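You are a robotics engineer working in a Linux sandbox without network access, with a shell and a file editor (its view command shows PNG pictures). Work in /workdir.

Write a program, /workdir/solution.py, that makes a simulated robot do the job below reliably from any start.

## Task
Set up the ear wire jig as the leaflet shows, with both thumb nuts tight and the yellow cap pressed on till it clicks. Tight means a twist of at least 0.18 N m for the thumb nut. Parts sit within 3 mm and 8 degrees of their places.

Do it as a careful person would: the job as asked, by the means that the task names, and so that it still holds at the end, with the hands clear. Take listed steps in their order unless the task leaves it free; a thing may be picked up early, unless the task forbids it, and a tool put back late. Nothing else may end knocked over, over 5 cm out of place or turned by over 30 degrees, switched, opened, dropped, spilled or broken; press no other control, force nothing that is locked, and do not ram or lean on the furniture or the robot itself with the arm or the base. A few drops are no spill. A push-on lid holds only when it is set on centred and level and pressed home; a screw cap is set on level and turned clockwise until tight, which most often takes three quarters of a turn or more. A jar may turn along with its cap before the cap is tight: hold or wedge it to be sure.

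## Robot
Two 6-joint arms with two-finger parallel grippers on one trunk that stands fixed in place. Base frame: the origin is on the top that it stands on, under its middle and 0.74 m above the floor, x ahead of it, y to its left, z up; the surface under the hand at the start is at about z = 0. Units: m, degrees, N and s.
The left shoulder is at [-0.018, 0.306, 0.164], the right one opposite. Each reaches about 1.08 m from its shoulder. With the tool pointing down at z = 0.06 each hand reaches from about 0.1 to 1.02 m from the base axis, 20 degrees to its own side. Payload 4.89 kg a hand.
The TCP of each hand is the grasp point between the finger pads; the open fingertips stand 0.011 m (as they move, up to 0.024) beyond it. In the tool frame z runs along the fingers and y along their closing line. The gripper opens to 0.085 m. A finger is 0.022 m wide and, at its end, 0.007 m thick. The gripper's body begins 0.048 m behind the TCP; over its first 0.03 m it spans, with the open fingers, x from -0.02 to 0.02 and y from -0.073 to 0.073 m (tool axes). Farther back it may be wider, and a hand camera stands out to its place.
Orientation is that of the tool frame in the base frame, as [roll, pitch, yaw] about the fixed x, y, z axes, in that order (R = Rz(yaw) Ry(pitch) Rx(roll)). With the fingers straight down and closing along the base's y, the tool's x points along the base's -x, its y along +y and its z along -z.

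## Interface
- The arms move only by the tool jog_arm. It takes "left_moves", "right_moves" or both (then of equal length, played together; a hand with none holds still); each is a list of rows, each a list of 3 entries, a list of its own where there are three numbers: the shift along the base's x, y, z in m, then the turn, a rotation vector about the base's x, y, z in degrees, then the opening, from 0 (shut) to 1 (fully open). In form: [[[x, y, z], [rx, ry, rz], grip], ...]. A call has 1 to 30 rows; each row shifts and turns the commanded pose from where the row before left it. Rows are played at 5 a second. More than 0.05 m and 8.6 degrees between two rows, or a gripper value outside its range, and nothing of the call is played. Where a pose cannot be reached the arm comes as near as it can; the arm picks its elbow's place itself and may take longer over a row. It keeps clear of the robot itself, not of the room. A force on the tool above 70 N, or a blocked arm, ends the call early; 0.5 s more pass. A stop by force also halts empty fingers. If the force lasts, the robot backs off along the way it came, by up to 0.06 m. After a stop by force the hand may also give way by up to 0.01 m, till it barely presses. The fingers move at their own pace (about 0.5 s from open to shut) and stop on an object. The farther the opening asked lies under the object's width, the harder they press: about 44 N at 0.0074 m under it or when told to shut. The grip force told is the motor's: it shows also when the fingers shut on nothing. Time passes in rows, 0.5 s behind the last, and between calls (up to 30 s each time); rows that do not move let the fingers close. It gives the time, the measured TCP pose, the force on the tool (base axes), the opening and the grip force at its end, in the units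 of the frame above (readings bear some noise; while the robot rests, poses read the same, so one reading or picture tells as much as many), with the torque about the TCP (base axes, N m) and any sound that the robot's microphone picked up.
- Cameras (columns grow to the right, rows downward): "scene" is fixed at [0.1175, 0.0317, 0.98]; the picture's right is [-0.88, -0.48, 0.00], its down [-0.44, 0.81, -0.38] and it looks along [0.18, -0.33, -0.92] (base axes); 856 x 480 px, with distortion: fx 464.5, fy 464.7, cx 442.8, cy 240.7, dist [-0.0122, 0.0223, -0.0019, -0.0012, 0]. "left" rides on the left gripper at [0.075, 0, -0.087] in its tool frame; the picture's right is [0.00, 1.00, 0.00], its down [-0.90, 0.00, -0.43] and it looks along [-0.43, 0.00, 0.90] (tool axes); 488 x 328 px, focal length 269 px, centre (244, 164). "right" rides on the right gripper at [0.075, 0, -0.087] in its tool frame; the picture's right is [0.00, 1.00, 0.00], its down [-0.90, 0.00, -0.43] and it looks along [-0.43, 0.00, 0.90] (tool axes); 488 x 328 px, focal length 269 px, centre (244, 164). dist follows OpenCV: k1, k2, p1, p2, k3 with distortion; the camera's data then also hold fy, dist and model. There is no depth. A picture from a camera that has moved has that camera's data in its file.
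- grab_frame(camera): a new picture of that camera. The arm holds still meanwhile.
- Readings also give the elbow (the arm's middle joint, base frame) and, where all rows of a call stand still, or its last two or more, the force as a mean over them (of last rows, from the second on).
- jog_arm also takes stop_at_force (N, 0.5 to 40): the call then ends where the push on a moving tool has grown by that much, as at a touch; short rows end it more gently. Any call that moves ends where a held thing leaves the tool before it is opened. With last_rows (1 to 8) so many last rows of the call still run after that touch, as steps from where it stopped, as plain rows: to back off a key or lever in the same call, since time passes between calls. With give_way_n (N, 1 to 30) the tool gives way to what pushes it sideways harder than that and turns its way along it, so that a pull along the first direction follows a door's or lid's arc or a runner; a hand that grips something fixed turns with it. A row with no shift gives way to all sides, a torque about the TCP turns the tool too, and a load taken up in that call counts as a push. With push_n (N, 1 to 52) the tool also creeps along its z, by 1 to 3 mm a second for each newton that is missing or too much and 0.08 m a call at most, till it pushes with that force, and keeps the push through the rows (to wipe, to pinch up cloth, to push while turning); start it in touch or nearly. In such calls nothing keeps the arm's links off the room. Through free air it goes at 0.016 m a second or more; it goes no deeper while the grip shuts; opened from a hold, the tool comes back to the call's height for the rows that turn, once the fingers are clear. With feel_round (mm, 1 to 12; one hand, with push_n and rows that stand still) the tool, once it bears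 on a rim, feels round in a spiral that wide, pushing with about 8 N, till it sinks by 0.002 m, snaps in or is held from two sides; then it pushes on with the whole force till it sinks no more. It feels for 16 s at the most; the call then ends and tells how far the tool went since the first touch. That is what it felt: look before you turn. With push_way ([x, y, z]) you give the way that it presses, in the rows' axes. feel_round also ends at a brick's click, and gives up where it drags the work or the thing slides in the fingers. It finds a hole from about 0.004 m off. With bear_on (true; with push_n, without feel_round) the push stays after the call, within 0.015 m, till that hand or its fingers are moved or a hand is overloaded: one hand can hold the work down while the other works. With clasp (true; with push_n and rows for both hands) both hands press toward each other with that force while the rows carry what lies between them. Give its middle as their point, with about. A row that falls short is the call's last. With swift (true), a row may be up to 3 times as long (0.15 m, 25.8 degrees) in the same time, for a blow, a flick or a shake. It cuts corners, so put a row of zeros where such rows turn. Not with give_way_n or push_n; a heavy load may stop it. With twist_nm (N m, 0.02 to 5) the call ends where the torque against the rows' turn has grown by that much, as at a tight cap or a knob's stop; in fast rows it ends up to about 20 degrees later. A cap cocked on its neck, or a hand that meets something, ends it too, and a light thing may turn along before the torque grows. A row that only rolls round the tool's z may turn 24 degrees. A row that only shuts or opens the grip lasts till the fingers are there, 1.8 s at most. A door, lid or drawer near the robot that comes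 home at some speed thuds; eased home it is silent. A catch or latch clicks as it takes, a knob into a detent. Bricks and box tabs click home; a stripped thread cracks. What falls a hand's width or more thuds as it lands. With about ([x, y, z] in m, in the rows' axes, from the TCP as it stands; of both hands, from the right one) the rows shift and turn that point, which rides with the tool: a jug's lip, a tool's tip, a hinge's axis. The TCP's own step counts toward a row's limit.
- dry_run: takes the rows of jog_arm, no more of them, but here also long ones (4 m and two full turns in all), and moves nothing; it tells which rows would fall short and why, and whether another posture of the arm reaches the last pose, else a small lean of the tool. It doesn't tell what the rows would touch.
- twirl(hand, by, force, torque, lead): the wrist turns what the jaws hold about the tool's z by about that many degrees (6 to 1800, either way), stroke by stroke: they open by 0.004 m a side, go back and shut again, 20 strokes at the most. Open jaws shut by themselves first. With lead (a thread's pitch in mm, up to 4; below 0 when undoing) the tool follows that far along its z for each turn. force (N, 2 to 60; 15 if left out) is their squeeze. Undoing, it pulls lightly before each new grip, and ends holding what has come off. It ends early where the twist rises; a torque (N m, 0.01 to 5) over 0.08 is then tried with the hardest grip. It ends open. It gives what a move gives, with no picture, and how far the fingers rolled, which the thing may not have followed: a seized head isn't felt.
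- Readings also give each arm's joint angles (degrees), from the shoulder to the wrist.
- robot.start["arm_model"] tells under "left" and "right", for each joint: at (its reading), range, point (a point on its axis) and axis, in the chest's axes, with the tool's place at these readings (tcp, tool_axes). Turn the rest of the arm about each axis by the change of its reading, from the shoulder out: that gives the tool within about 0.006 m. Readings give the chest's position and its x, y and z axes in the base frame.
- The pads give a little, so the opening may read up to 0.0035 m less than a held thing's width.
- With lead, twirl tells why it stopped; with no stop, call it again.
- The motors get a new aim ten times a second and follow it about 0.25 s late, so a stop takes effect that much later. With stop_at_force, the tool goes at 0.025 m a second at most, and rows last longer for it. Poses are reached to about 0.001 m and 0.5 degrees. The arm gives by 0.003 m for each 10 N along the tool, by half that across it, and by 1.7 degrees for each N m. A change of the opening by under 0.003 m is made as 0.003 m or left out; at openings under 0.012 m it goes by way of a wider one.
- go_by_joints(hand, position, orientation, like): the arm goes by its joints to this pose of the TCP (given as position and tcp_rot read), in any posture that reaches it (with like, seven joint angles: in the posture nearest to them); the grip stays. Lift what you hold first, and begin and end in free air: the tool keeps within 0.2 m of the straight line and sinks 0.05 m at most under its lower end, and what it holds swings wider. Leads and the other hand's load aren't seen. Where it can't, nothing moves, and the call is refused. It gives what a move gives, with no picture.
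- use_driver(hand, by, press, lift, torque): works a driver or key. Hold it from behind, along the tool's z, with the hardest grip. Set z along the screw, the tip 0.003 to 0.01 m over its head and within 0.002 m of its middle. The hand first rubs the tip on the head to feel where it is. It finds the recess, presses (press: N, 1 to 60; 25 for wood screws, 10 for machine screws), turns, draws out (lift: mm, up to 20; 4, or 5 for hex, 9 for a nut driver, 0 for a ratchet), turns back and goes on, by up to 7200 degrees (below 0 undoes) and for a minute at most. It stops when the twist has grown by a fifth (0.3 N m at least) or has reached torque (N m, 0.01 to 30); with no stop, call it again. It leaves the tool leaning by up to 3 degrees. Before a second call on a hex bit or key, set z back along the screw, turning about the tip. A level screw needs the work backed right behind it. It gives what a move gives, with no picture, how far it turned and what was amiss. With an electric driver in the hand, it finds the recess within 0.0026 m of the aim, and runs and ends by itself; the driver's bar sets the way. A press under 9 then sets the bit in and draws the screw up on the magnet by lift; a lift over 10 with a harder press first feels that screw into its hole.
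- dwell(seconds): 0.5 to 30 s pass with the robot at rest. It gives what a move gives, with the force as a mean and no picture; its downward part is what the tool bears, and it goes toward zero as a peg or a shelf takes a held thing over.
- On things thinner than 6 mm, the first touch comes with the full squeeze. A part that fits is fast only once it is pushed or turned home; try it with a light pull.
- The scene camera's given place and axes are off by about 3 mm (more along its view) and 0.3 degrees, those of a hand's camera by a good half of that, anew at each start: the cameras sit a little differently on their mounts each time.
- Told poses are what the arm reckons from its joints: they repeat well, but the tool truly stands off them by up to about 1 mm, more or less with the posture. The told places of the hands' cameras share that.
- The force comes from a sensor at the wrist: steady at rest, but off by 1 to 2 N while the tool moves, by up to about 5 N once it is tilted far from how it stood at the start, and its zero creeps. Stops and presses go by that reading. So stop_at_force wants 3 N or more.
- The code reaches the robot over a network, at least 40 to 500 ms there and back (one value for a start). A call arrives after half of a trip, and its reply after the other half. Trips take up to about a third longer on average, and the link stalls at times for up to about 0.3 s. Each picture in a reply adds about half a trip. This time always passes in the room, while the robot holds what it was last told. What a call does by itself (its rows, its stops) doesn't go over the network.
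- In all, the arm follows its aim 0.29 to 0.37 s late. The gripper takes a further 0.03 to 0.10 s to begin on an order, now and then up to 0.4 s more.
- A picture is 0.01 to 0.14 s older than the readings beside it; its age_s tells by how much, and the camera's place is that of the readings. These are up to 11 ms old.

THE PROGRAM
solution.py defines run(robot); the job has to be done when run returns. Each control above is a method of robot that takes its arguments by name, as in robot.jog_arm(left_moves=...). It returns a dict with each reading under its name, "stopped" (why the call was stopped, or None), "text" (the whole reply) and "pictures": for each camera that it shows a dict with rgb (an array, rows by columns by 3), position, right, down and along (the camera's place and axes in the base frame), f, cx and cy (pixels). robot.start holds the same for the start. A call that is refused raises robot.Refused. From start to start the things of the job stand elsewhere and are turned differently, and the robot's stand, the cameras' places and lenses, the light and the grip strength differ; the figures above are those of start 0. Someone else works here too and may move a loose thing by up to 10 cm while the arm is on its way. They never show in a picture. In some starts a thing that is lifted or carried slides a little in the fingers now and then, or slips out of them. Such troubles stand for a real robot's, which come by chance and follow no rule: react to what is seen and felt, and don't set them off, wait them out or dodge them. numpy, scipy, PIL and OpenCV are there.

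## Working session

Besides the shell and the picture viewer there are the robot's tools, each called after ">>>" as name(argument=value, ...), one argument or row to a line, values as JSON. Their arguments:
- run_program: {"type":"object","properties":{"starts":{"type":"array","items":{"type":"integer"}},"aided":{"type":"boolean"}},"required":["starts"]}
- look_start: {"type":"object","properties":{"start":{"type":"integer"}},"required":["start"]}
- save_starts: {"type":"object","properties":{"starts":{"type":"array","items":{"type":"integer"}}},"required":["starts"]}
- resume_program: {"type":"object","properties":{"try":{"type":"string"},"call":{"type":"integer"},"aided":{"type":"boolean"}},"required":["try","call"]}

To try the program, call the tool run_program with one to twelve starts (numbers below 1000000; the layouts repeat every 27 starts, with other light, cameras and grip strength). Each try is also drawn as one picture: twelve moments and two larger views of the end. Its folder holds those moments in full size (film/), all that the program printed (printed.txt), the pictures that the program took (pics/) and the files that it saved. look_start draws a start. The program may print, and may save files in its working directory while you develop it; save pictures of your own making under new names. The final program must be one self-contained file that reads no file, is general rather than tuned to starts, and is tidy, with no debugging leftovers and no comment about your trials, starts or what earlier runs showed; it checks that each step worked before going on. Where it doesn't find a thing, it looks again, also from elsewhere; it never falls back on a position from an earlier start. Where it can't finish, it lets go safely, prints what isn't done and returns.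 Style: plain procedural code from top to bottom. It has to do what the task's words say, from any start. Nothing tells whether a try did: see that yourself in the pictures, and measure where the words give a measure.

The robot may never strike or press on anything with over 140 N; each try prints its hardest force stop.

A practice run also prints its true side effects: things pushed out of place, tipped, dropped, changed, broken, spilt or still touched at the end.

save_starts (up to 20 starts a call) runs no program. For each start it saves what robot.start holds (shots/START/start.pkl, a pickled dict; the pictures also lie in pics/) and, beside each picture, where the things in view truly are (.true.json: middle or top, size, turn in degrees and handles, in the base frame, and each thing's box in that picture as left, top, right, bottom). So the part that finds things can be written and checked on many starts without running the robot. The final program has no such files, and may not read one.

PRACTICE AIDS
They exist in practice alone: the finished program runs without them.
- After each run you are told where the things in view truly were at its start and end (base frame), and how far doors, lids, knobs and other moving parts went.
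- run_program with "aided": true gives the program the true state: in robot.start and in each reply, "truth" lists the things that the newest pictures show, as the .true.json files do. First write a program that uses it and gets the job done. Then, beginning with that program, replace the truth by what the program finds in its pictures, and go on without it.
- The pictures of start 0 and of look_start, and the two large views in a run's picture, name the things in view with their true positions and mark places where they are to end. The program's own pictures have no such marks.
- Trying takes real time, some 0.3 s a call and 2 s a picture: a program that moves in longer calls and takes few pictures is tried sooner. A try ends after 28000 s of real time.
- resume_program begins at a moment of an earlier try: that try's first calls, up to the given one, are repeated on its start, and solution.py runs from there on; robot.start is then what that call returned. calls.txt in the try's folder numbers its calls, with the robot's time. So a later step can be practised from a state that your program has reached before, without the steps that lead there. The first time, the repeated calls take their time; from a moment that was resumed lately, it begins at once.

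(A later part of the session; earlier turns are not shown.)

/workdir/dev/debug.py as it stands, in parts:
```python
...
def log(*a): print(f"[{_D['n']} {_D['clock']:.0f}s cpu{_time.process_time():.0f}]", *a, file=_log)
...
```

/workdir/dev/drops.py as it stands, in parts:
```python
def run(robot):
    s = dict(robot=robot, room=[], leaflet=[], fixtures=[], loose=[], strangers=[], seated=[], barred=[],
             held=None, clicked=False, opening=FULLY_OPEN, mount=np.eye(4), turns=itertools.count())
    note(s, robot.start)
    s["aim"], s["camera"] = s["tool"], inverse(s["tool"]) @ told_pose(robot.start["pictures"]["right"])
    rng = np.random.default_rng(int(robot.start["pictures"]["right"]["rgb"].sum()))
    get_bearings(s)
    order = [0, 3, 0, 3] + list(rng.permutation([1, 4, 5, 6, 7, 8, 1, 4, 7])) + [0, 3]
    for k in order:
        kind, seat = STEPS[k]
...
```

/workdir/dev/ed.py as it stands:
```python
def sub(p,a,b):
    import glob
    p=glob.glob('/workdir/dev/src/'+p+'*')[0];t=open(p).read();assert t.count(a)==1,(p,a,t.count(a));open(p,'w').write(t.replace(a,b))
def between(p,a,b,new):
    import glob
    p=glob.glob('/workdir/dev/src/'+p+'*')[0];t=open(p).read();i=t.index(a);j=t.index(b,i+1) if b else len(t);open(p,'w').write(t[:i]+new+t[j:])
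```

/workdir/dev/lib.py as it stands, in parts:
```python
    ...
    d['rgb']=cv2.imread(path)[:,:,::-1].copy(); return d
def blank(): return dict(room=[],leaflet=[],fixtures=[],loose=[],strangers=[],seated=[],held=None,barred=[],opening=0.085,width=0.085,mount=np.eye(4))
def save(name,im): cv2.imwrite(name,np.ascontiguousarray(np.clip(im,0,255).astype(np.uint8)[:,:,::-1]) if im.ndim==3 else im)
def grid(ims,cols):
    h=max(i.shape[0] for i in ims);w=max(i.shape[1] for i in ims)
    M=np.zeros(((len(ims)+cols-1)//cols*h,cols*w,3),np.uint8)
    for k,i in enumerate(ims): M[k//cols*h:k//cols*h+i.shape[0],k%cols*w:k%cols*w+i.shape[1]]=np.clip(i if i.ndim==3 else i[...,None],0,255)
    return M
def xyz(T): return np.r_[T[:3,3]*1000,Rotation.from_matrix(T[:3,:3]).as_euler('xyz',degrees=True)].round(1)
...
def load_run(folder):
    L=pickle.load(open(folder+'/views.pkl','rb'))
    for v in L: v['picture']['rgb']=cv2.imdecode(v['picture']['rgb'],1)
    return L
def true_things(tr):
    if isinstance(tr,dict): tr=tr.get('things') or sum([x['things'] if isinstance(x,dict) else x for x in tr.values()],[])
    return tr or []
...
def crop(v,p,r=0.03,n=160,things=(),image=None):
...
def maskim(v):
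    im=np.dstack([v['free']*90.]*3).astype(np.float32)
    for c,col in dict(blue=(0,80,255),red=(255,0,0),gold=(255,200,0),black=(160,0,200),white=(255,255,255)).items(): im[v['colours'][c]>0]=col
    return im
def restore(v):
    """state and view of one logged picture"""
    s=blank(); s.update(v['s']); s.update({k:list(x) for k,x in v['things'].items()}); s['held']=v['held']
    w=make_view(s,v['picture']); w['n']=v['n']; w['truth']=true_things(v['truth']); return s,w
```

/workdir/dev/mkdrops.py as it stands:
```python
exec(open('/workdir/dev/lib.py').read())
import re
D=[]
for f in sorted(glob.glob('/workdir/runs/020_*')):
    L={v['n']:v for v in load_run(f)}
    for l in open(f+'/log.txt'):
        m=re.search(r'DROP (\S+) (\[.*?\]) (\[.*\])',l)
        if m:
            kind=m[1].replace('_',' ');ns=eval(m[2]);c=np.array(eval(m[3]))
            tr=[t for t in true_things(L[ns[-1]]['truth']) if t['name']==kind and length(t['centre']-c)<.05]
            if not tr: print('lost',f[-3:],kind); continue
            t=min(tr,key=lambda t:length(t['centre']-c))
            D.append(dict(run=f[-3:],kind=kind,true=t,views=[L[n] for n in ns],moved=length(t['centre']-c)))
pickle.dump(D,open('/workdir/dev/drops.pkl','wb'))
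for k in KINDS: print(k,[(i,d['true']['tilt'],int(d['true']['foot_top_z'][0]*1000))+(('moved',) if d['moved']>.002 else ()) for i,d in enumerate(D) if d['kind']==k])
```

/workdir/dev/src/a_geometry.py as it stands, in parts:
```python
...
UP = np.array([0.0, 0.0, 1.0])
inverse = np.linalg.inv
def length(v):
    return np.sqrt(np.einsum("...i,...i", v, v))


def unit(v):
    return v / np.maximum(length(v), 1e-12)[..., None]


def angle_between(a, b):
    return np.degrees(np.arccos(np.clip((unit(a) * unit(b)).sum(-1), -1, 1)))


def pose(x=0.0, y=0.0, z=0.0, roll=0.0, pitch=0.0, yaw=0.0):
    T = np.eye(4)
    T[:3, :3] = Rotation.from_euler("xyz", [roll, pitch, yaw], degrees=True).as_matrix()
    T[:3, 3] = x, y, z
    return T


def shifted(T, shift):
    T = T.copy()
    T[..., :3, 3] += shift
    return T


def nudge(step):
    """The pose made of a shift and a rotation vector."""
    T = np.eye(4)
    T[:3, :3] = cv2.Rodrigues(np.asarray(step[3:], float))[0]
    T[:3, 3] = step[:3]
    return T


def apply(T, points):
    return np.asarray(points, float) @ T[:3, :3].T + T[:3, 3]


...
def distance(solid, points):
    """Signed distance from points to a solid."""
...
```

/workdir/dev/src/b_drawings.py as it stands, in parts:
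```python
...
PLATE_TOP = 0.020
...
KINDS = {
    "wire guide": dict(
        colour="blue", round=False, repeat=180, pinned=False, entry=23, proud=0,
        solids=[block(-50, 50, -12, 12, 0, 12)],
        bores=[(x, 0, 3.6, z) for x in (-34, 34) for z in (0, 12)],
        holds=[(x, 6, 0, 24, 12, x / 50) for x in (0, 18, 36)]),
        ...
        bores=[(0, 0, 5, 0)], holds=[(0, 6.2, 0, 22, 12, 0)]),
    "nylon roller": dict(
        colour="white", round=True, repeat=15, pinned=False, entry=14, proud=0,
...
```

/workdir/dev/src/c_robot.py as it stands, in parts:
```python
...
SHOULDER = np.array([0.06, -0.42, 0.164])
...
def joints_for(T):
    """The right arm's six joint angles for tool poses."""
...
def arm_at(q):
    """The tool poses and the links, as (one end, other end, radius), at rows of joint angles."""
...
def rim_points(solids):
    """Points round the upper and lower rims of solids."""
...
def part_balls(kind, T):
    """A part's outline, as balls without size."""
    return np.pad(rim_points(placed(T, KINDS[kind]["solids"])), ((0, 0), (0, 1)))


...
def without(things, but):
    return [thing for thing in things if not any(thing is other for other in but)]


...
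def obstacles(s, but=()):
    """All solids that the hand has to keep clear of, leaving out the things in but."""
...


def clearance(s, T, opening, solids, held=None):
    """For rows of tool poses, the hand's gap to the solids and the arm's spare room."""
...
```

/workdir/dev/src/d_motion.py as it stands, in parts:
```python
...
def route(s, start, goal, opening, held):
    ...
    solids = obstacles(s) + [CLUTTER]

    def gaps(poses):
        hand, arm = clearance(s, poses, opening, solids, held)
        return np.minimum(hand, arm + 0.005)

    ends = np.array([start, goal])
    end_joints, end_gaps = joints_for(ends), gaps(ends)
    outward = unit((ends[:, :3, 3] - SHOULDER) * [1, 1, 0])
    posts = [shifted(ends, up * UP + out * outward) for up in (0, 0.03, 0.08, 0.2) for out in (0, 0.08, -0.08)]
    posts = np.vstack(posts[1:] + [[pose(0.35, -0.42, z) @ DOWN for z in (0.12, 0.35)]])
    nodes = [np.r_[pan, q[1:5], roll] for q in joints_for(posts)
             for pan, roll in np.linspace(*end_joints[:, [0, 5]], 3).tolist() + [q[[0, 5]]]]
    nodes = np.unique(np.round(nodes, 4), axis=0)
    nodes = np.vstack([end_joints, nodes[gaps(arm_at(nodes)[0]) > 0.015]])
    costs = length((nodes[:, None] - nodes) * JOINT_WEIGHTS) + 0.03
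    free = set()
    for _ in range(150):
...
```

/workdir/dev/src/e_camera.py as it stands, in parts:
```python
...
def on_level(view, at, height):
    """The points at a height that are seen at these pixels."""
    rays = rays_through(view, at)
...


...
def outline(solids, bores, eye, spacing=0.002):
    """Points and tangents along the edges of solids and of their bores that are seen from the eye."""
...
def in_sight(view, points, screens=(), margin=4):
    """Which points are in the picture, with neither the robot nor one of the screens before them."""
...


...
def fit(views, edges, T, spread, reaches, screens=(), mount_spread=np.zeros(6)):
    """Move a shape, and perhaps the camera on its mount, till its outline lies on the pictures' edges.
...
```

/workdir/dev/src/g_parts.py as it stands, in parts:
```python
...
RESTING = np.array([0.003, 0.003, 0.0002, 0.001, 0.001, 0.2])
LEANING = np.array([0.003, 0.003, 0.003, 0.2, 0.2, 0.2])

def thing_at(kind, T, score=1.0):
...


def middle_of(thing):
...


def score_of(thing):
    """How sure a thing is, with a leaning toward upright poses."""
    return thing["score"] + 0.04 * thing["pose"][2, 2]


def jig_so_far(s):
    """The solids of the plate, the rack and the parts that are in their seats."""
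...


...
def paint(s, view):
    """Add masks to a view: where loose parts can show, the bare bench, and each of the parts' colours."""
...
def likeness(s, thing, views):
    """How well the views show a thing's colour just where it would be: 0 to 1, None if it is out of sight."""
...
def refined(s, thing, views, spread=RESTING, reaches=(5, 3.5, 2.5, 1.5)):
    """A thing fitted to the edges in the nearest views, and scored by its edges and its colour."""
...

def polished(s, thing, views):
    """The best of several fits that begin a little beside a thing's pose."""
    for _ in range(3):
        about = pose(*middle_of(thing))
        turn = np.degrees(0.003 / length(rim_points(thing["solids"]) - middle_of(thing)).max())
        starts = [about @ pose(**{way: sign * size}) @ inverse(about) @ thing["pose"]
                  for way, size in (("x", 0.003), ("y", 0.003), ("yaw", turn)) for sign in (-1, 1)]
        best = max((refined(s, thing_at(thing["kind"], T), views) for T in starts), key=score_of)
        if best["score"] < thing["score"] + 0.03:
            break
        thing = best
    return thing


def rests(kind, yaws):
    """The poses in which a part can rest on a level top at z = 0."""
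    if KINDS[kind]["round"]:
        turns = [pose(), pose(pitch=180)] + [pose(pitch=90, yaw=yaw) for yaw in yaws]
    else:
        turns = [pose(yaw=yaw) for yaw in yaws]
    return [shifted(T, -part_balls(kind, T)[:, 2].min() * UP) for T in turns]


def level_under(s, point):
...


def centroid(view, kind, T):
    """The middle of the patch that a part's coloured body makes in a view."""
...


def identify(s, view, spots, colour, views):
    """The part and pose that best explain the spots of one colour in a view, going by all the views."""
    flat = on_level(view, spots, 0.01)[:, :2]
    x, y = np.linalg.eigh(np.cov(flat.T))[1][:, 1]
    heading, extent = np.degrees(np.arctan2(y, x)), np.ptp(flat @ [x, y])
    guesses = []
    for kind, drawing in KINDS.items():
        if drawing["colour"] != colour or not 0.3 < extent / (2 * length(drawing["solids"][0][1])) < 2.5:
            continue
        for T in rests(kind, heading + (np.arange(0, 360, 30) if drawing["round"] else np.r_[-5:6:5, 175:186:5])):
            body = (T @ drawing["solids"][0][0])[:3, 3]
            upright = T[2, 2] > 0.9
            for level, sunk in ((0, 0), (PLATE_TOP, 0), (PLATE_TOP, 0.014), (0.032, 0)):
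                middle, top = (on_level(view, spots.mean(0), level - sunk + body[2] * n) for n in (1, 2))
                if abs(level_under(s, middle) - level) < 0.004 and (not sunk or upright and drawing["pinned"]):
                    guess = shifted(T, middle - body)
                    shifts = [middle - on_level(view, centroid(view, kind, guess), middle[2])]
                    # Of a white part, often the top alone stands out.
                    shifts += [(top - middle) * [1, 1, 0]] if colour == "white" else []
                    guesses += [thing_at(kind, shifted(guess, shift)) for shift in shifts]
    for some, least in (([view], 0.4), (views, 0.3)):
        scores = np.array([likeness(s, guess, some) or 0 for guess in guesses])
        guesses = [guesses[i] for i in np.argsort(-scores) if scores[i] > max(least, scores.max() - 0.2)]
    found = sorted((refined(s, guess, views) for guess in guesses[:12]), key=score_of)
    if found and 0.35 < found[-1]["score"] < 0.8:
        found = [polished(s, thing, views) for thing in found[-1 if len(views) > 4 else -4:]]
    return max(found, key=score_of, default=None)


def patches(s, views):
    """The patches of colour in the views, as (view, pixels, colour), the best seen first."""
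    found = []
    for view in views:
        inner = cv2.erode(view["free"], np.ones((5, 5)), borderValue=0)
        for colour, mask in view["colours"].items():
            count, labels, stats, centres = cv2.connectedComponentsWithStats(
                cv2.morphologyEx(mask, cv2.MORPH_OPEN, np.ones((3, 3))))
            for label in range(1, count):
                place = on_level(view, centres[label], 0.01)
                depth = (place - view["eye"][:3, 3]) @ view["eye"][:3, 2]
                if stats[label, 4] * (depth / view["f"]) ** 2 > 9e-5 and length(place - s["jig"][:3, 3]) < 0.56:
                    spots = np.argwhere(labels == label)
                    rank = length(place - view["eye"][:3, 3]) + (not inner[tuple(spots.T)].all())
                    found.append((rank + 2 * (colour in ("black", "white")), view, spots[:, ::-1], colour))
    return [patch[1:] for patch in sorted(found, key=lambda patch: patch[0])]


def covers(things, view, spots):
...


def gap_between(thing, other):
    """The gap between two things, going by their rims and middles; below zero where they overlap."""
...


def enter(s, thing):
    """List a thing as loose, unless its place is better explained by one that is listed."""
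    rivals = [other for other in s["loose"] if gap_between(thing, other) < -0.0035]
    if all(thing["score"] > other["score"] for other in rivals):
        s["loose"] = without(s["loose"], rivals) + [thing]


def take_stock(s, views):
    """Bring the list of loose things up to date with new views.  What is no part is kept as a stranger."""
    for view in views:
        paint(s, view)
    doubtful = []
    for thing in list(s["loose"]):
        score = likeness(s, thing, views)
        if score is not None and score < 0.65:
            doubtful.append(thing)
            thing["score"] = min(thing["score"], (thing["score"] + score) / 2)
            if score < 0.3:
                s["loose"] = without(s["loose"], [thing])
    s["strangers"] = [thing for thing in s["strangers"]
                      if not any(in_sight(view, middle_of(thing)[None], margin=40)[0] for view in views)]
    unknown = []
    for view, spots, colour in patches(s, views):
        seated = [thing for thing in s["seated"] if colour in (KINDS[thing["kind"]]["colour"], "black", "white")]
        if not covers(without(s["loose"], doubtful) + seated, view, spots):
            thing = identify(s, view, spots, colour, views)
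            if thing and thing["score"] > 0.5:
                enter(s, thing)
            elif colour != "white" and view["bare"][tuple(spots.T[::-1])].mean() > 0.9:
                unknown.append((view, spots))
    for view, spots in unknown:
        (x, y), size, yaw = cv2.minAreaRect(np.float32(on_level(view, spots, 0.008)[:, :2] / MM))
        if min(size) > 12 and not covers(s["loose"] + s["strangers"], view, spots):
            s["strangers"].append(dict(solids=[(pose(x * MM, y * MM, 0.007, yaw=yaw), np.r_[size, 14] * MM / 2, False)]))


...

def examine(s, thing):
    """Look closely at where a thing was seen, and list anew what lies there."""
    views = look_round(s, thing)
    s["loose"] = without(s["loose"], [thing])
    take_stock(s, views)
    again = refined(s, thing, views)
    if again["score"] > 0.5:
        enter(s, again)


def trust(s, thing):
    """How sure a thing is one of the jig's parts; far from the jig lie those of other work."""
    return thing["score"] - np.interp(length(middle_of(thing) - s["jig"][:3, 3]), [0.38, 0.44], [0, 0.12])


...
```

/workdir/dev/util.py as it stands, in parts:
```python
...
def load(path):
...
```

```bash
cd /workdir && grep -B2 'leant' runs/020*/log.txt | sed -E "s/ F \[.*right joints/ /" | cut -c1-300; cat > /tmp/a.py <<'E'
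exec(open('/workdir/dev/lib.py').read())
import re
f='/workdir/runs/020_start124';ims=[]
L={v['n']:v for v in load_run(f)}
for l in open(f+'/log.txt'):
    m=re.search(r'DROP (\S+) (\[.*?\]) (\[.*\])',l)
    if m:
        kind=m[1].replace('_',' ');ns=eval(m[2])
        print(kind,[len([t for t in true_things(L[n]['truth']) if t['name']==kind]) for n in ns])
E
python /tmp/a.py | head -5
```

```text
runs/020_start132/log.txt-[253 467s cpu117]    jog_arm 2  [0.197, -0.1248, 0.0823] [-179.8, -0.2, -135.1]  allow a turn about the tool's z of: [180.0, -170.0]"]
runs/020_start132/log.txt-[253 467s cpu117] take [{'kind': 'pivot cap', 'pose': [198.9, -124.1, -0.4, 0.0, -0.0, 0.0], 'score': 0.8039, 'support': 0.8438}, 'list30']  -> {'cost': 2.9931, 'take': [198.9, -124.1, 27.0, -180.0, 0.0, -135.0], 'put': [377.3, -246.2, 59.5, -180.0, 0.0, -165.1], 'width': 0
runs/020_start132/log.txt:[255 471s cpu117]    jog_arm 17  [0.2925, -0.3621, 0.1083] [180.0, 0.4, -157.4]  allow a turn about the tool's z of: [210.0, -130.0]", 'the right forearm leant on something, up to 38 N', 'hardest press of base, trunk or arm so far: 38 N', 'stops so far: 1', 'stopped in row 
--
runs/020_start132/log.txt-[396 743s cpu172]    jog_arm 2  [0.4706, -0.0104, 0.0827] [-179.9, -0.1, -135.1]  allow a turn about the tool's z of: [180.0, -160.0]", 'hardest press of base, trunk or arm so far: 38 N', 'stops so far: 1']
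runs/020_start132/log.txt-[396 743s cpu172] take [{'kind': 'pivot cap', 'pose': [470.8, -9.7, -0.3, 0.0, -0.0, 0.0], 'score': 0.8979, 'support': 0.8802}, 'list30']  -> {'cost': 3.0052, 'take': [470.8, -9.7, 27.1, -180.0, 0.0, -135.0], 'put': [377.3, -246.2, 59.5, -180.0, 0.0, -165.1], 'width': 0.022
runs/020_start132/log.txt:[398 750s cpu172]    jog_arm 25  [0.2896, -0.4217, 0.1228] [-179.9, 0.8, -163.3]  allow a turn about the tool's z of: [220.0, -120.0]", 'the right forearm leant on something, up to 27 N', 'hardest press of base, trunk or arm so far: 38 N', 'stops so far: 2', 'stopped in row
--
runs/020_start132/log.txt-[495 930s cpu209] take [{'kind': 'bending lever', 'pose': [451.3, -124.7, -0.3, 0.0, 0.0, -101.0], 'score': 0.8279, 'support': 0.7477}, 'list30']  -> {'cost': 3.3807, 'take': [439.8, -183.7, 27.2, 180.0, -0.0, 79.0], 'put': [377.2, -306.2, 47.5, -180.0, 0.0, 89.9], 'width':
runs/020_start132/log.txt-[497 934s cpu209]    jog_arm 14  [0.2701, -0.349, 0.0965] [-179.8, 0.1, 89.8]  allow a turn about the tool's z of: [100.0, -240.0]", 'hardest press of base, trunk or arm so far: 38 N', 'stops so far: 2']
runs/020_start132/log.txt:[498 935s cpu209]    jog_arm 3  [0.2585, -0.3607, 0.0968] [179.8, -0.3, 89.8]  allow a turn about the tool's z of: [110.0, -30.0]", 'the right forearm leant on something, up to 21 N', 'hardest press of base, trunk or arm so far: 38 N', 'stops so far: 2']
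wire guide [1, 1, 1, 1, 1, 1]
bending lever [1, 1, 1, 1, 1, 1]
wire guide [0, 0, 0, 0, 0, 0]
stop peg [0, 0, 0, 0, 0, 0]
pivot cap [0, 0, 0, 0, 0, 0]
```

```bash
cd /workdir && cat > /tmp/a.py <<'E'
exec(open('/workdir/dev/lib.py').read())
L=load_run('/workdir/runs/020_start132')
v=[v for v in L if v['n']<=255][-1]; s,w=restore(v); print(v['n'],xyz(s['jig']))
for T in (pose(0.2925, -0.3621, 0.1083,180.0, 0.4, -157.4),pose(0.2896, -0.4217, 0.1228,-179.9, 0.8, -163.3),pose(0.2701, -0.349, 0.0965,-179.8, 0.1, 89.8),pose(0.2585, -0.3607, 0.0968,179.8, -0.3, 89.8)):
    q=joints_for(T); print(np.degrees(q).round(1),clearance(s,T[None],.015,obstacles(s)))
    for i,(a,b,r) in enumerate(arm_at(q)[1]):
        P=np.linspace(a,b,100); d=distance(s['room'][3],P)
        if i in(3,7): print(i,a.round(3),b.round(3),'axis dist',d.min().round(4),'at',(d.argmin()/99*length(b-a)).round(3),P[d.argmin()].round(3))
E
python /tmp/a.py; ls dev
```

```text
248 [ 330.2 -280.1    0.     0.     0.    -0.1]
[-20.4 -39.1 150.7 111.9  89.7 -43. ] (array([0.03]), array([-0.0072]))
3 [-0.191 -0.327  0.494] [ 0.151 -0.454  0.35 ] axis dist 0.0661 at 0.392 [ 0.151 -0.454  0.35 ]
7 [ 0.081 -0.428  0.379] [ 0.154 -0.455  0.348] axis dist 0.0658 at 0.084 [ 0.154 -0.455  0.348]
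[-36.9 -44.  149.7 106.3  89.4 -53.6] (array([0.03]), array([-0.003]))
3 [-0.176 -0.243  0.47 ] [ 0.126 -0.469  0.364] axis dist 0.0712 at 0.392 [ 0.126 -0.469  0.364]
7 [ 0.064 -0.423  0.385] [ 0.129 -0.472  0.363] axis dist 0.07 at 0.084 [ 0.129 -0.472  0.363]
[-18.3 -43.  153.3 110.2  90.2  71.9] (array([0.03]), array([-0.0176]))
3 [-0.215 -0.329  0.475] [ 0.134 -0.444  0.339] axis dist 0.0565 at 0.392 [ 0.134 -0.444  0.339]
7 [ 0.063 -0.421  0.367] [ 0.138 -0.446  0.337] axis dist 0.0554 at 0.084 [ 0.138 -0.446  0.337]
[-24.2 -49.2 154.4 105.3  89.6  66. ] (array([0.03]), array([-0.0182]))
3 [-0.233 -0.288  0.442] [ 0.111 -0.443  0.339] axis dist 0.0566 at 0.392 [ 0.111 -0.443  0.339]
7 [ 0.041 -0.411  0.36 ] [ 0.115 -0.445  0.338] axis dist 0.0548 at 0.084 [ 0.115 -0.445  0.338]
base.py
build.py
cal19.npy
close.sh
collect.py
debug.py
det
drops.pkl
drops.py
dry.py
ed.py
edge.py
fake.py
lib.py
m1.png
m2.png
meas1.py
meas2.py
meas3.py
meas4.py
mk_truth.py
mkdrops.py
mont.py
names.py
plan.sh
probe.py
show.py
src
stats.py
sum.py
t_close.py
t_empty.py
t_hold.py
t_hold2.py
t_plan.py
t_survey.py
tab.py
trace.txt
truth27.pkl
util.py
window.py
```

```bash
cd /workdir && grep DROP runs/020_start124/log.txt | cut -c1-150 | head -7; cat > /tmp/a.py <<'E'
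exec(open('/workdir/dev/lib.py').read())
import re
L={v['n']:v for v in load_run('/workdir/runs/020_start124')}
ns=[eval(re.search(r'DROP (\S+) (\[.*?\])',l)[2]) for l in open('/workdir/runs/020_start124/log.txt') if 'DROP' in l]
print([(t['name'],t['centre']) for t in true_things(L[ns[2][1]]['truth'])])
save('/tmp/a.png',grid([L[n[1]]['picture']['rgb'] for n in ns[2:5]],3))
E
python /tmp/a.py
```

```text
[85 160s cpu31] DROP wire_guide [70, 73, 76, 79, 82, 85] [0.345, -0.46, 0.026]
[122 242s cpu50] DROP bending_lever [107, 110, 113, 116, 119, 122] [0.43, -0.445, 0.013]
[159 318s cpu66] DROP wire_guide [144, 147, 150, 153, 156, 159] [0.3094970512251108, -0.21190047004108808, 3.2119535808634083e-06]
[211 424s cpu87] DROP stop_peg [196, 199, 202, 205, 208, 211] [0.2816877881627634, -0.2530697115059498, 3.2119535808634083e-06]
[262 549s cpu128] DROP pivot_cap [247, 250, 253, 256, 259, 262] [0.2984474455907576, -0.23999085831264214, 3.2119535808634083e-06]
[300 652s cpu172] DROP small_former [285, 288, 291, 294, 297, 300] [0.3622432928556829, -0.46766491866871684, 3.2119535808634083e-06]
[337 726s cpu185] DROP nylon_roller [322, 325, 328, 331, 334, 337] [0.3130188752977988, -0.29053593626935986, 3.2119535808634083e-06]
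[]
```

View /tmp/a.png

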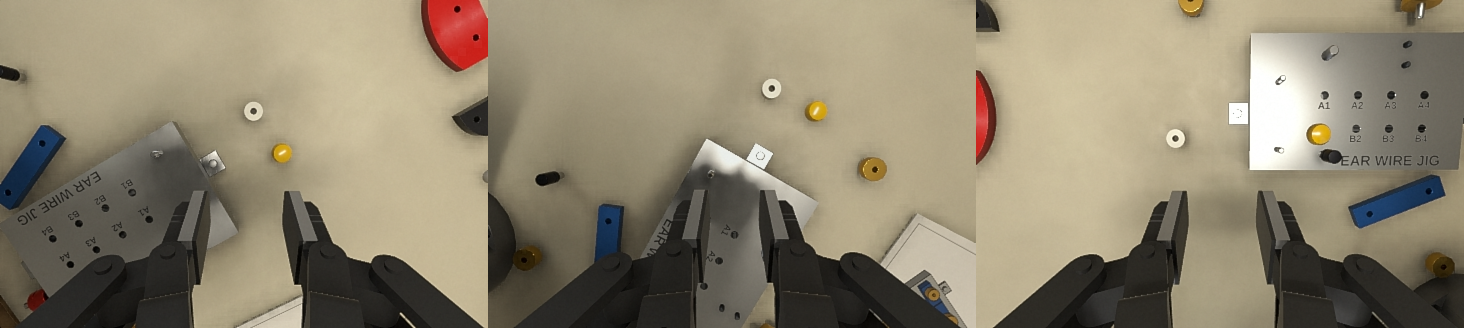

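```bash
cd /workdir && cat > dev/t_drops.py <<'E'
# identification of dropped parts: far views then two close views
exec(open('/workdir/dev/lib.py').read())
from multiprocessing import Pool
D=pickle.load(open('/workdir/dev/drops.pkl','rb'))
def centre(t):
    r=rim_points(KINDS[t['kind']]['solids']); return apply(t['pose'],(r.min(0)+r.max(0))/2)
def one(i):
    d=D[i];V=[restore(v) for v in d['views']];s=V[0][0];views=[w for _,w in V];c=np.array(d['true']['centre']);t0=time.process_time()
    s['sought']=d['kind']
    out=f"{i} {d['kind'].split()[-1] if 'former' not in d['kind'] else d['kind'][:5]} tilt {d['true']['tilt']}:"
    for vs in (views[:2],views[2:4]):
        near=[t for t in s['loose'] if length(centre(t)-c)<.02]
        if vs[0] is views[2] and near:
            global look_round
            def look_round(s,thing,lean=28,views=()):
                for v in vs: paint(s,v)
                return vs
            examine(s,near[0])
        else: take_stock(s,vs)
        near=sorted([t for t in s['loose'] if length(centre(t)-c)<.02],key=lambda t:length(centre(t)-c))[:1]
        out+=' |'+''.join(f" {'' if t['kind']==d['kind'] else t['kind']} {t['score']:.2f} {length(centre(t)-c)*1000:.1f}mm {angle_between(t['pose'][:3,2],UP):.0f}" for t in near)
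    good=near and near[0]['kind']==d['kind'] and near[0]['score']>.68 and length(centre(near[0])-c)<.0025 and min(abs(angle_between(near[0]['pose'][:3,2],UP)-x) for x in [d['true']['tilt']]+[180-d['true']['tilt']]*(d['kind']=='nylon roller'))<7
    return out+f' {time.process_time()-t0:.0f}s',good,[crop(v,c,.035 if KINDS[d['kind']]['round'] else .1,170,near*(k==1)) for k,v in enumerate(views[2:4])]
ids=[int(x) for x in sys.argv[1:]] or range(len(D))
R=Pool(2).map(one,ids,1);ims=[]
for i,(o,g,im) in zip(ids,R):
    if not g or sys.argv[1:]:
        print(o); cv2.putText(im[0],str(i),(2,14),0,.5,(255,255,0));ims+=im
print(sum(bool(g) for _,g,_ in R),'good of',len(R))
if ims: save('/tmp/a.png',grid(ims,8))
E
export OMP_NUM_THREADS=1; time python dev/t_drops.py
```

```text
0 lever tilt 0: |  0.72 0.4mm 0 | 10s
2 small tilt 90: |  0.56 12.1mm 0 | 12s
3 cap tilt 135: |  0.58 2.0mm 90 |  0.62 2.2mm 90 10s
7 large tilt 90: | pivot cap 0.64 10.6mm 90 |  0.66 13.5mm 90 9s
10 guide tilt 180: |  0.91 0.7mm 0 |  0.92 0.5mm 0 5s
11 lever tilt 8: |  0.69 1.1mm 0 |  0.74 0.9mm 0 8s
12 lever tilt 90: |  0.82 6.7mm 0 |  0.69 5.9mm 0 5s
17 cap tilt 161: | | 11s
20 guide tilt 12: |  0.76 16.5mm 0 |  0.52 10.0mm 0 7s
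21 lever tilt 0: | | 13s
22 cap tilt 0: | | thumb nut 0.53 7.8mm 90 10s
23 peg tilt 90: |  0.77 7.8mm 0 |  0.65 0.9mm 90 14s
25 roller tilt 90: | | 12s
28 nut tilt 0: | | 16s
31 guide tilt 180: |  0.80 0.6mm 0 |  0.80 0.4mm 0 10s
34 guide tilt 180: |  0.86 0.2mm 0 |  0.87 0.4mm 0 8s
35 lever tilt 90: | | 12s
25 good of 42
real	3m20.366s
user	6m37.139s
sys	0m0.273s
```

View /tmp/a.png

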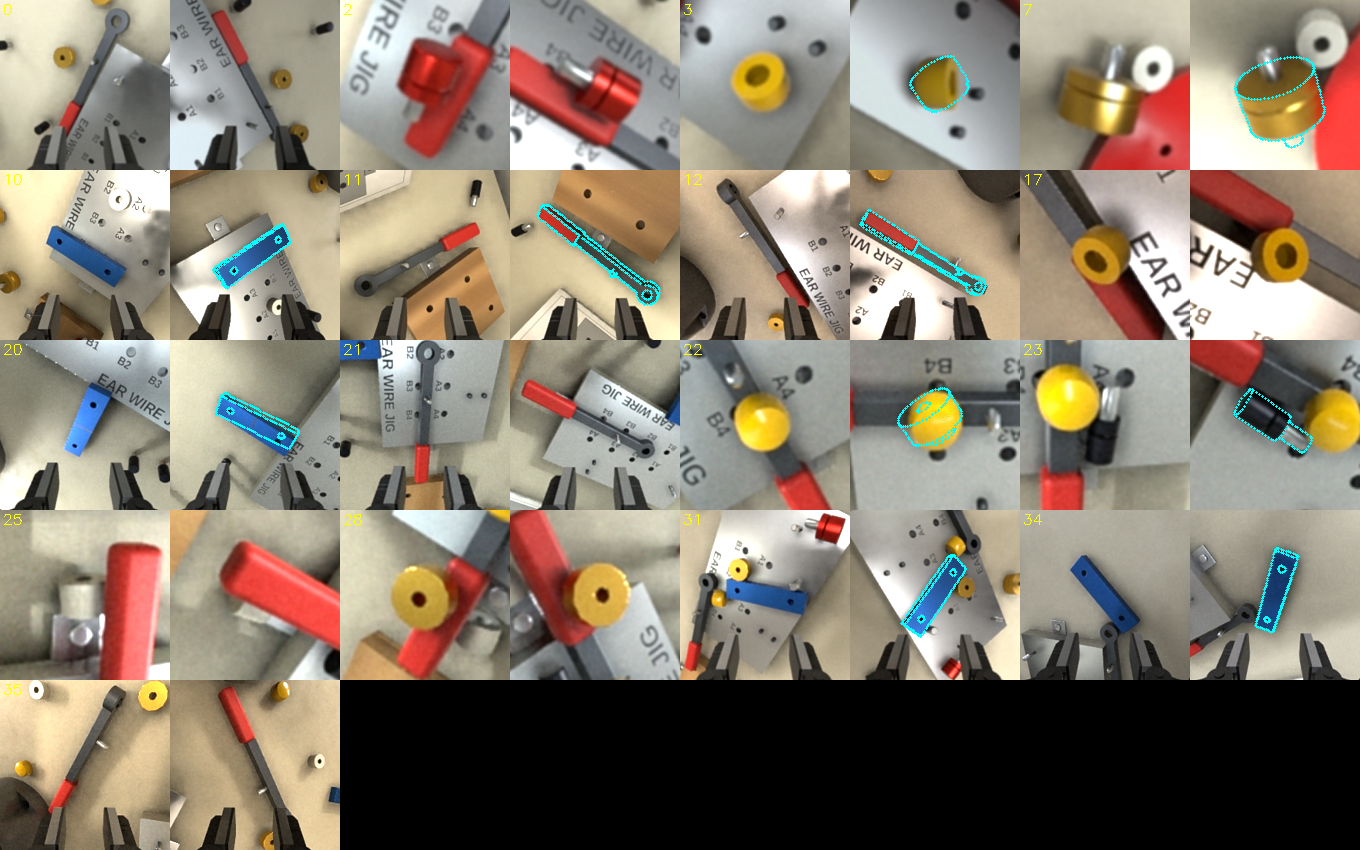

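```bash
cd /workdir
cat > /tmp/e.py <<'E'
exec(open('/workdir/dev/ed.py').read())
sub('d_','''    outward = unit((ends[:, :3, 3] - SHOULDER) * [1, 1, 0])
''','''    if end_gaps[1] < 0:
        return None
    outward = unit((ends[:, :3, 3] - SHOULDER) * [1, 1, 0])
''')
sub('g_','LEANING = np.array([0.003, 0.003, 0.003, 0.2, 0.2, 0.2])','LEANING = np.array([0.01, 0.01, 0.01, 0.2, 0.2, 0.2])')
between('g_','def polished(','def rests(','''def polished(s, thing, views, spread=RESTING):
    """The best of several fits that begin a little beside a thing's pose."""
    for _ in range(3):
        about = pose(*middle_of(thing))
        turn = 0.003 / length(rim_points(thing["solids"]) - middle_of(thing)).max()
        steps = np.diag([0.003] * 3 + [turn] * 3)[spread > 0.002]
        starts = [about @ nudge(step) @ inverse(about) @ thing["pose"] for step in np.vstack([steps, -steps])]
        best = max((refined(s, thing_at(thing["kind"], T), views, spread) for T in starts), key=score_of)
        if best["score"] < thing["score"] + 0.03:
            break
        thing = best
    return thing


''')
between('g_','def identify(','def patches(','''def stretch(view, spots):
    """The heading, in degrees, and the length of a patch."""
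    flat = on_level(view, spots, 0.01)[:, :2]
    x, y = np.linalg.eigh(np.cov(flat.T))[1][:, 1]
    return np.degrees(np.arctan2(y, x)), np.ptp(flat @ [x, y])


def identify(s, view, spots, colour, views):
    """The part, at rest on a level top, that best explains a patch in a view, going by all the views."""
    heading, extent = stretch(view, spots)
    guesses = []
    for kind, drawing in KINDS.items():
        if drawing["colour"] != colour or not 0.3 < extent / (2 * length(drawing["solids"][0][1])) < 2.5:
            continue
        for T in rests(kind, heading + (np.arange(0, 360, 30) if drawing["round"] else np.r_[-5:6:5, 175:186:5])):
            body, whole = (T @ drawing["solids"][0][0])[:3, 3], part_balls(kind, T)[:, :3].mean(0)
            may_sink = T[2, 2] > 0.9 and drawing["pinned"]
            for level, sunk in [(0, 0), (PLATE_TOP, 0), (0.032, 0)] + [(PLATE_TOP, 0.014)] * bool(may_sink):
                middle, top = (on_level(view, spots.mean(0), level - sunk + body[2] * n) for n in (1, 2))
                if abs(level_under(s, middle - body + whole) - level) < 0.004:
                    guess = shifted(T, middle - body)
                    shifts = [middle - on_level(view, centroid(view, kind, guess), middle[2])]
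                    # Of a white part, often the top alone stands out.
                    shifts += [(top - middle) * [1, 1, 0]] if colour == "white" else []
                    guesses += [thing_at(kind, shifted(guess, shift)) for shift in shifts]
    hunch = None
    for some, least in (([view], 0.4), (views, 0.3)):
        scores = np.array([likeness(s, guess, some) or 0 for guess in guesses])
        hunch = dict(guesses[scores.argmax()], score=scores.max() / 2) if guesses else hunch
        guesses = [guesses[i] for i in np.argsort(-scores) if scores[i] > max(least, scores.max() - 0.2)]
    found = sorted((refined(s, guess, views) for guess in guesses[:12]), key=score_of)
    if found and 0.35 < found[-1]["score"] < 0.8:
        found = [polished(s, thing, views) for thing in found[-1 if len(views) > 4 else -4:]]
    return max(found, key=score_of, default=hunch)


def identify_askew(s, view, spots, kind, views):
    """The pose of a part that best explains a patch, if it may lean or lie on anything."""
    body = KINDS[kind]["solids"][:1]
    if KINDS[kind]["round"]:
        turns = [pose(pitch=np.degrees(np.arccos(z)), yaw=137.5 * i) for i, z in enumerate(np.linspace(1, -1, 50))]
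    else:
        turns = [pose(roll=roll, pitch=pitch, yaw=stretch(view, spots)[0])
                 for roll in range(0, 360, 45) for pitch in (-15, 0, 15, 90, 165, 180, 195)]
    guesses = []
    for T in turns:
        things = [thing_at(kind, shifted(T, on_level(view, spots.mean(0), height) - (T @ body[0][0])[:3, 3]))
                  for height in np.arange(0.007, 0.055, 0.006)]
        guesses.append(max((dict(thing, score=likeness(s, thing, views) or 0) for thing in things), key=score_of))
    least = max(0.35, max(guess["score"] for guess in guesses) - 0.25)
    found = []
    for guess in guesses:
        if guess["score"] > least:
            T = fit(views, lambda eye: outline(body, [], eye), guess["pose"], LEANING, (7, 4), jig_so_far(s))[0]
            found.append(refined(s, guess if KINDS[kind]["round"] else thing_at(kind, T), views, LEANING))
    found = [polished(s, thing, views, LEANING) for thing in sorted(found, key=score_of)[-3:]]
    return max(found, key=score_of, default=None)


''')
sub('g_','''    s["strangers"] = [thing for thing in s["strangers"]
                      if not any(in_sight(view, middle_of(thing)[None], margin=40)[0] for view in views)]
''','''    for name in ("strangers", "hunches"):
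        s[name] = [thing for thing in s[name]
                   if not any(in_sight(view, middle_of(thing)[None], margin=40)[0] for view in views)]
''')
sub('g_','''                enter(s, thing)
            elif colour != "white"''','''                enter(s, thing)
                continue
            if thing:
                s["hunches"].append(thing)
            if colour != "white"''')
between('g_','def examine(','def trust(','''def examine(s, thing, kind):
    """Look closely at where a thing was seen, and list anew what lies there.

    If nothing sure is seen at rest there, more views are taken, and a part of that kind is sought in any pose.
    """
    def here(point):
        return length((point - middle_of(thing))[:2]) < 0.035

    views = []
    for _ in range(2):
        views = look_round(s, thing, views=views)
        s["loose"] = [other for other in s["loose"] if gap_between(thing, other) > -0.0035]
        take_stock(s, views)
        again = refined(s, thing, views)
        if again["score"] > 0.5:
            enter(s, again)
        best = max((other["score"] for other in s["loose"] if here(middle_of(other))
                    and KINDS[other["kind"]]["colour"] == KINDS[kind]["colour"]), default=0.45)
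        if best > 0.76:
            return
    near = [(view, spots) for view, spots, colour in patches(s, views)
            if colour == KINDS[kind]["colour"] and here(on_level(view, spots.mean(0), middle_of(thing)[2]))]
    for view, spots in near[:2]:
        askew = identify_askew(s, view, spots, kind, views)
        if askew and askew["score"] > best + 0.06:
            best = askew["score"]
            enter(s, askew)


''')
sub('z_','strangers=[], seated=[],','strangers=[], hunches=[], seated=[],')
E
python /tmp/e.py; sed -i 's/strangers=\[\],seated/strangers=[],hunches=[],seated/' dev/lib.py
python - <<'E'
p='/workdir/dev/t_drops.py';t=open(p).read()
t=t.replace("near=[t for t in s['loose'] if length(centre(t)-c)<.02]\n","near=sorted([t for t in s['loose']+s['hunches'] if KINDS[t['kind']]['colour']==KINDS[d['kind']]['colour'] and length(middle_of(t)-c)<(.1 if 'lever' in d['kind'] else .03)],key=lambda t:-t['score'])\n")
t=t.replace("""def look_round(s,thing,lean=28,views=()):
                for v in vs: paint(s,v)
                return vs
            examine(s,near[0])""","""def look_round(s,thing,lean=28,views=(),A=views):
                vs=A[2:4+len(views)]
                for v in vs: paint(s,v)
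                return vs
            examine(s,near[0],d['kind']); out+=' ex'""")
open(p,'w').write(t)
E
export OMP_NUM_THREADS=1; time python dev/t_drops.py 0 2 3 7 11 12 17 20 21 22 23 25 28 35
```

```text
0 lever tilt 0: |  0.72 0.4mm 0 ex |  0.66 0.7mm 0 28s
2 small tilt 90: |  0.56 12.1mm 0 ex |  0.56 12.1mm 0 31s
3 cap tilt 135: |  0.58 2.0mm 90 ex |  0.80 1.4mm 130 25s
7 large tilt 90: | pivot cap 0.64 10.6mm 90 ex |  0.68 0.7mm 90 23s
11 lever tilt 8: |  0.69 1.1mm 0 ex |  0.73 0.8mm 0 30s
12 lever tilt 90: |  0.82 6.7mm 0 ex |  0.76 1.5mm 90 19s
17 cap tilt 161: | ex |  0.67 1.8mm 158 26s
20 guide tilt 12: |  0.76 16.5mm 0 ex |  0.90 0.5mm 12 23s
21 lever tilt 0: |  0.73 1.2mm 0 ex |  0.74 0.5mm 0 37s
22 cap tilt 0: | bending lever 0.66 9.6mm 0 | bending lever 0.66 9.6mm 0 7s
23 peg tilt 90: |  0.77 7.8mm 0 ex |  0.61 0.9mm 90 32s
25 roller tilt 90: | ex | 22s
28 nut tilt 0: | | 17s
35 lever tilt 90: | ex | 22s
4 good of 14
real	3m1.748s
user	5m43.334s
sys	0m0.226s
```

View /tmp/a.png

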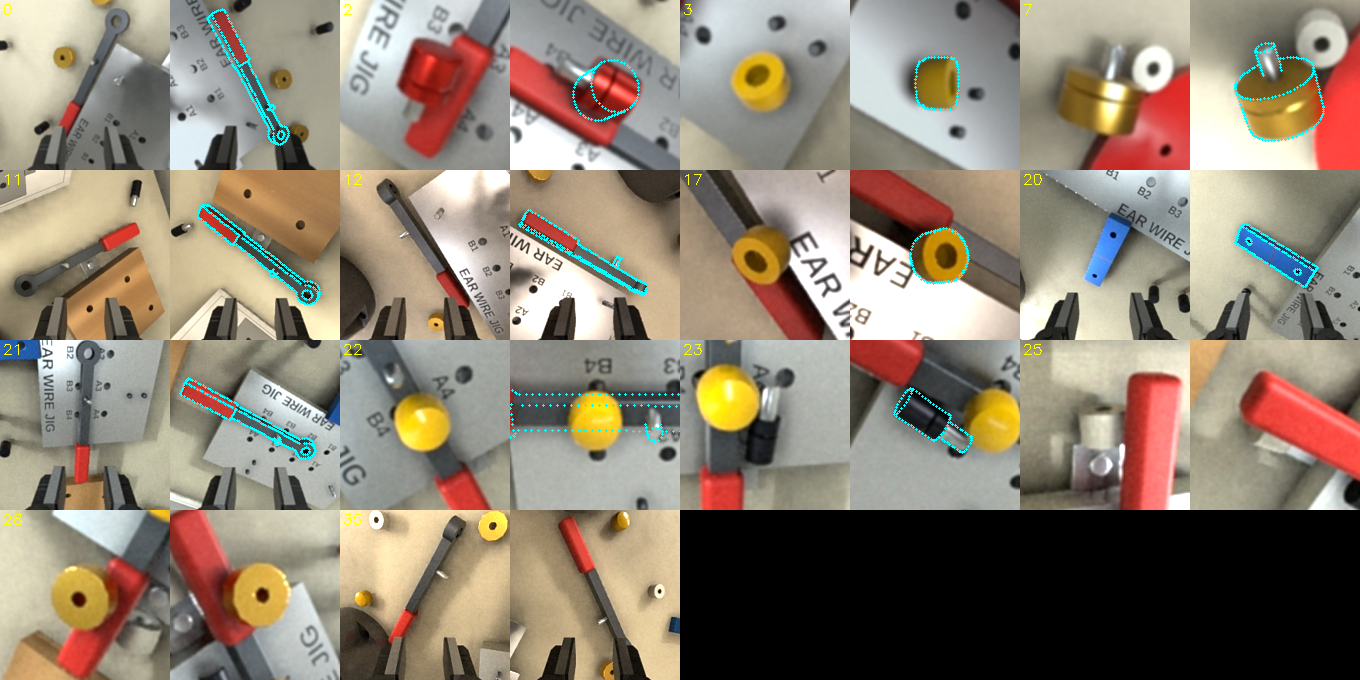

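```bash
cd /workdir && cat > /tmp/e.py <<'E'
exec(open('/workdir/dev/ed.py').read())
between('g_','        seated = [thing for thing in s["seated"] if colour in','            thing = identify(','''        known = [thing for thing in without(s["loose"], doubtful) + s["seated"]
                 if colour in (colour_of(thing), "black", "white")]
        if not covers(known, view, spots):
''')
sub('g_','''def score_of(''','''def colour_of(thing):
    return KINDS[thing["kind"]]["colour"]


def score_of(''')
sub('g_','''best = max((other["score"] for other in s["loose"] if here(middle_of(other))
                    and KINDS[other["kind"]]["colour"] == KINDS[kind]["colour"]), default=0.45)''','''best = max((other["score"] for other in s["loose"]
                    if here(middle_of(other)) and colour_of(other) == KINDS[kind]["colour"]), default=0.45)''')
E
python /tmp/e.py; cat > /tmp/a.py <<'E'
exec(open('/workdir/dev/lib.py').read())
D=pickle.load(open('/workdir/dev/drops.pkl','rb'))
ims=[]
for i,col in ((35,'red'),(25,'white')):
    d=D[i];V=[restore(v) for v in d['views']];s=V[0][0];views=[w for _,w in V];c=np.array(d['true']['centre'])
    for v in views: paint(s,v)
    print(d['true'])
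    for view,spots,colour in patches(s,views[2:]):
        p=on_level(view,spots.mean(0),.01)
        if colour==col and length(p-c)<(.09 if i==35 else .03):
            t=identify_askew(s,view,spots,d['kind'],views[2:]); print(view['n'],p,t and (xyz(t['pose']),t['score'],t['support']))
    r=.1 if i==35 else .04
    ims+=[crop(v,c,r,170) for v in views]+[crop(v,c,r,170,image=maskim(v)) for v in views]
save('/tmp/a.png',grid(ims,6))
E
python /tmp/a.py
```

```text
{'name': 'bending lever', 'centre': [0.193, -0.316, 0.011], 'size': [0.177, 0.024, 0.026], 'yaw': -123.0, 'tilt': 90, 'foot_top_z': [-0.003, 0.024]}
86 [ 0.1568 -0.363   0.01  ] (array([ 224.1, -244.5,   11.7,  -89.5,    1.3, -122.9]), np.float64(0.7887455808095026), np.float64(0.7265160523186682))
80 [ 0.1571 -0.3629  0.01  ] (array([  84.3, -473.4,   -3.3,    2. ,   -1.8,   56.9]), np.float64(0.7501849492009615), np.float64(0.647887323943662))
83 [ 0.1569 -0.3623  0.01  ] (array([ 224.1, -244.5,   11.7,  -89.5,    1.3, -122.9]), np.float64(0.7861595308491365), np.float64(0.7217598097502973))
77 [ 0.1625 -0.3528  0.01  ] (array([  84.5, -473.4,   -3.4,    1.5,   -1.8,   57. ]), np.float64(0.7592180322390426), np.float64(0.6590909090909091))
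{'name': 'nylon roller', 'centre': [0.322, -0.721, 0.009], 'size': [0.02, 0.02, 0.014], 'yaw': 8.0, 'tilt': 90, 'foot_top_z': [-0.004, 0.022]}
276 [ 0.3352 -0.7451  0.01  ] (array([ 341.6, -746.5,   -1.4,   -2.9,   73.3,  177.6]), np.float64(0.404884895131983), np.float64(0.3181818181818182))
279 [ 0.3334 -0.7448  0.01  ] (array([ 341.4, -747.2,   -2.1,   -2.9,   73.1,  177.8]), np.float64(0.42570847668912265), np.float64(0.36908517350157727))
276 [ 0.3245 -0.7132  0.01  ] (array([ 335. , -716.3,   16.3,   -6.8,   72.4,  177.8]), np.float64(0.42162971130641236), np.float64(0.36419753086419754))
285 [ 0.3289 -0.7329  0.01  ] (array([ 325.6, -724.9,   21.3,   -1.4,   61.4,  -12.5]), np.float64(0.3624587740491878), np.float64(0.29859154929577464))
279 [ 0.3335 -0.7109  0.01  ] (array([ 327.7, -710. ,   17.5,    9.6,   65.6,  -63. ]), np.float64(0.4202669381006899), np.float64(0.38271604938271603))
```

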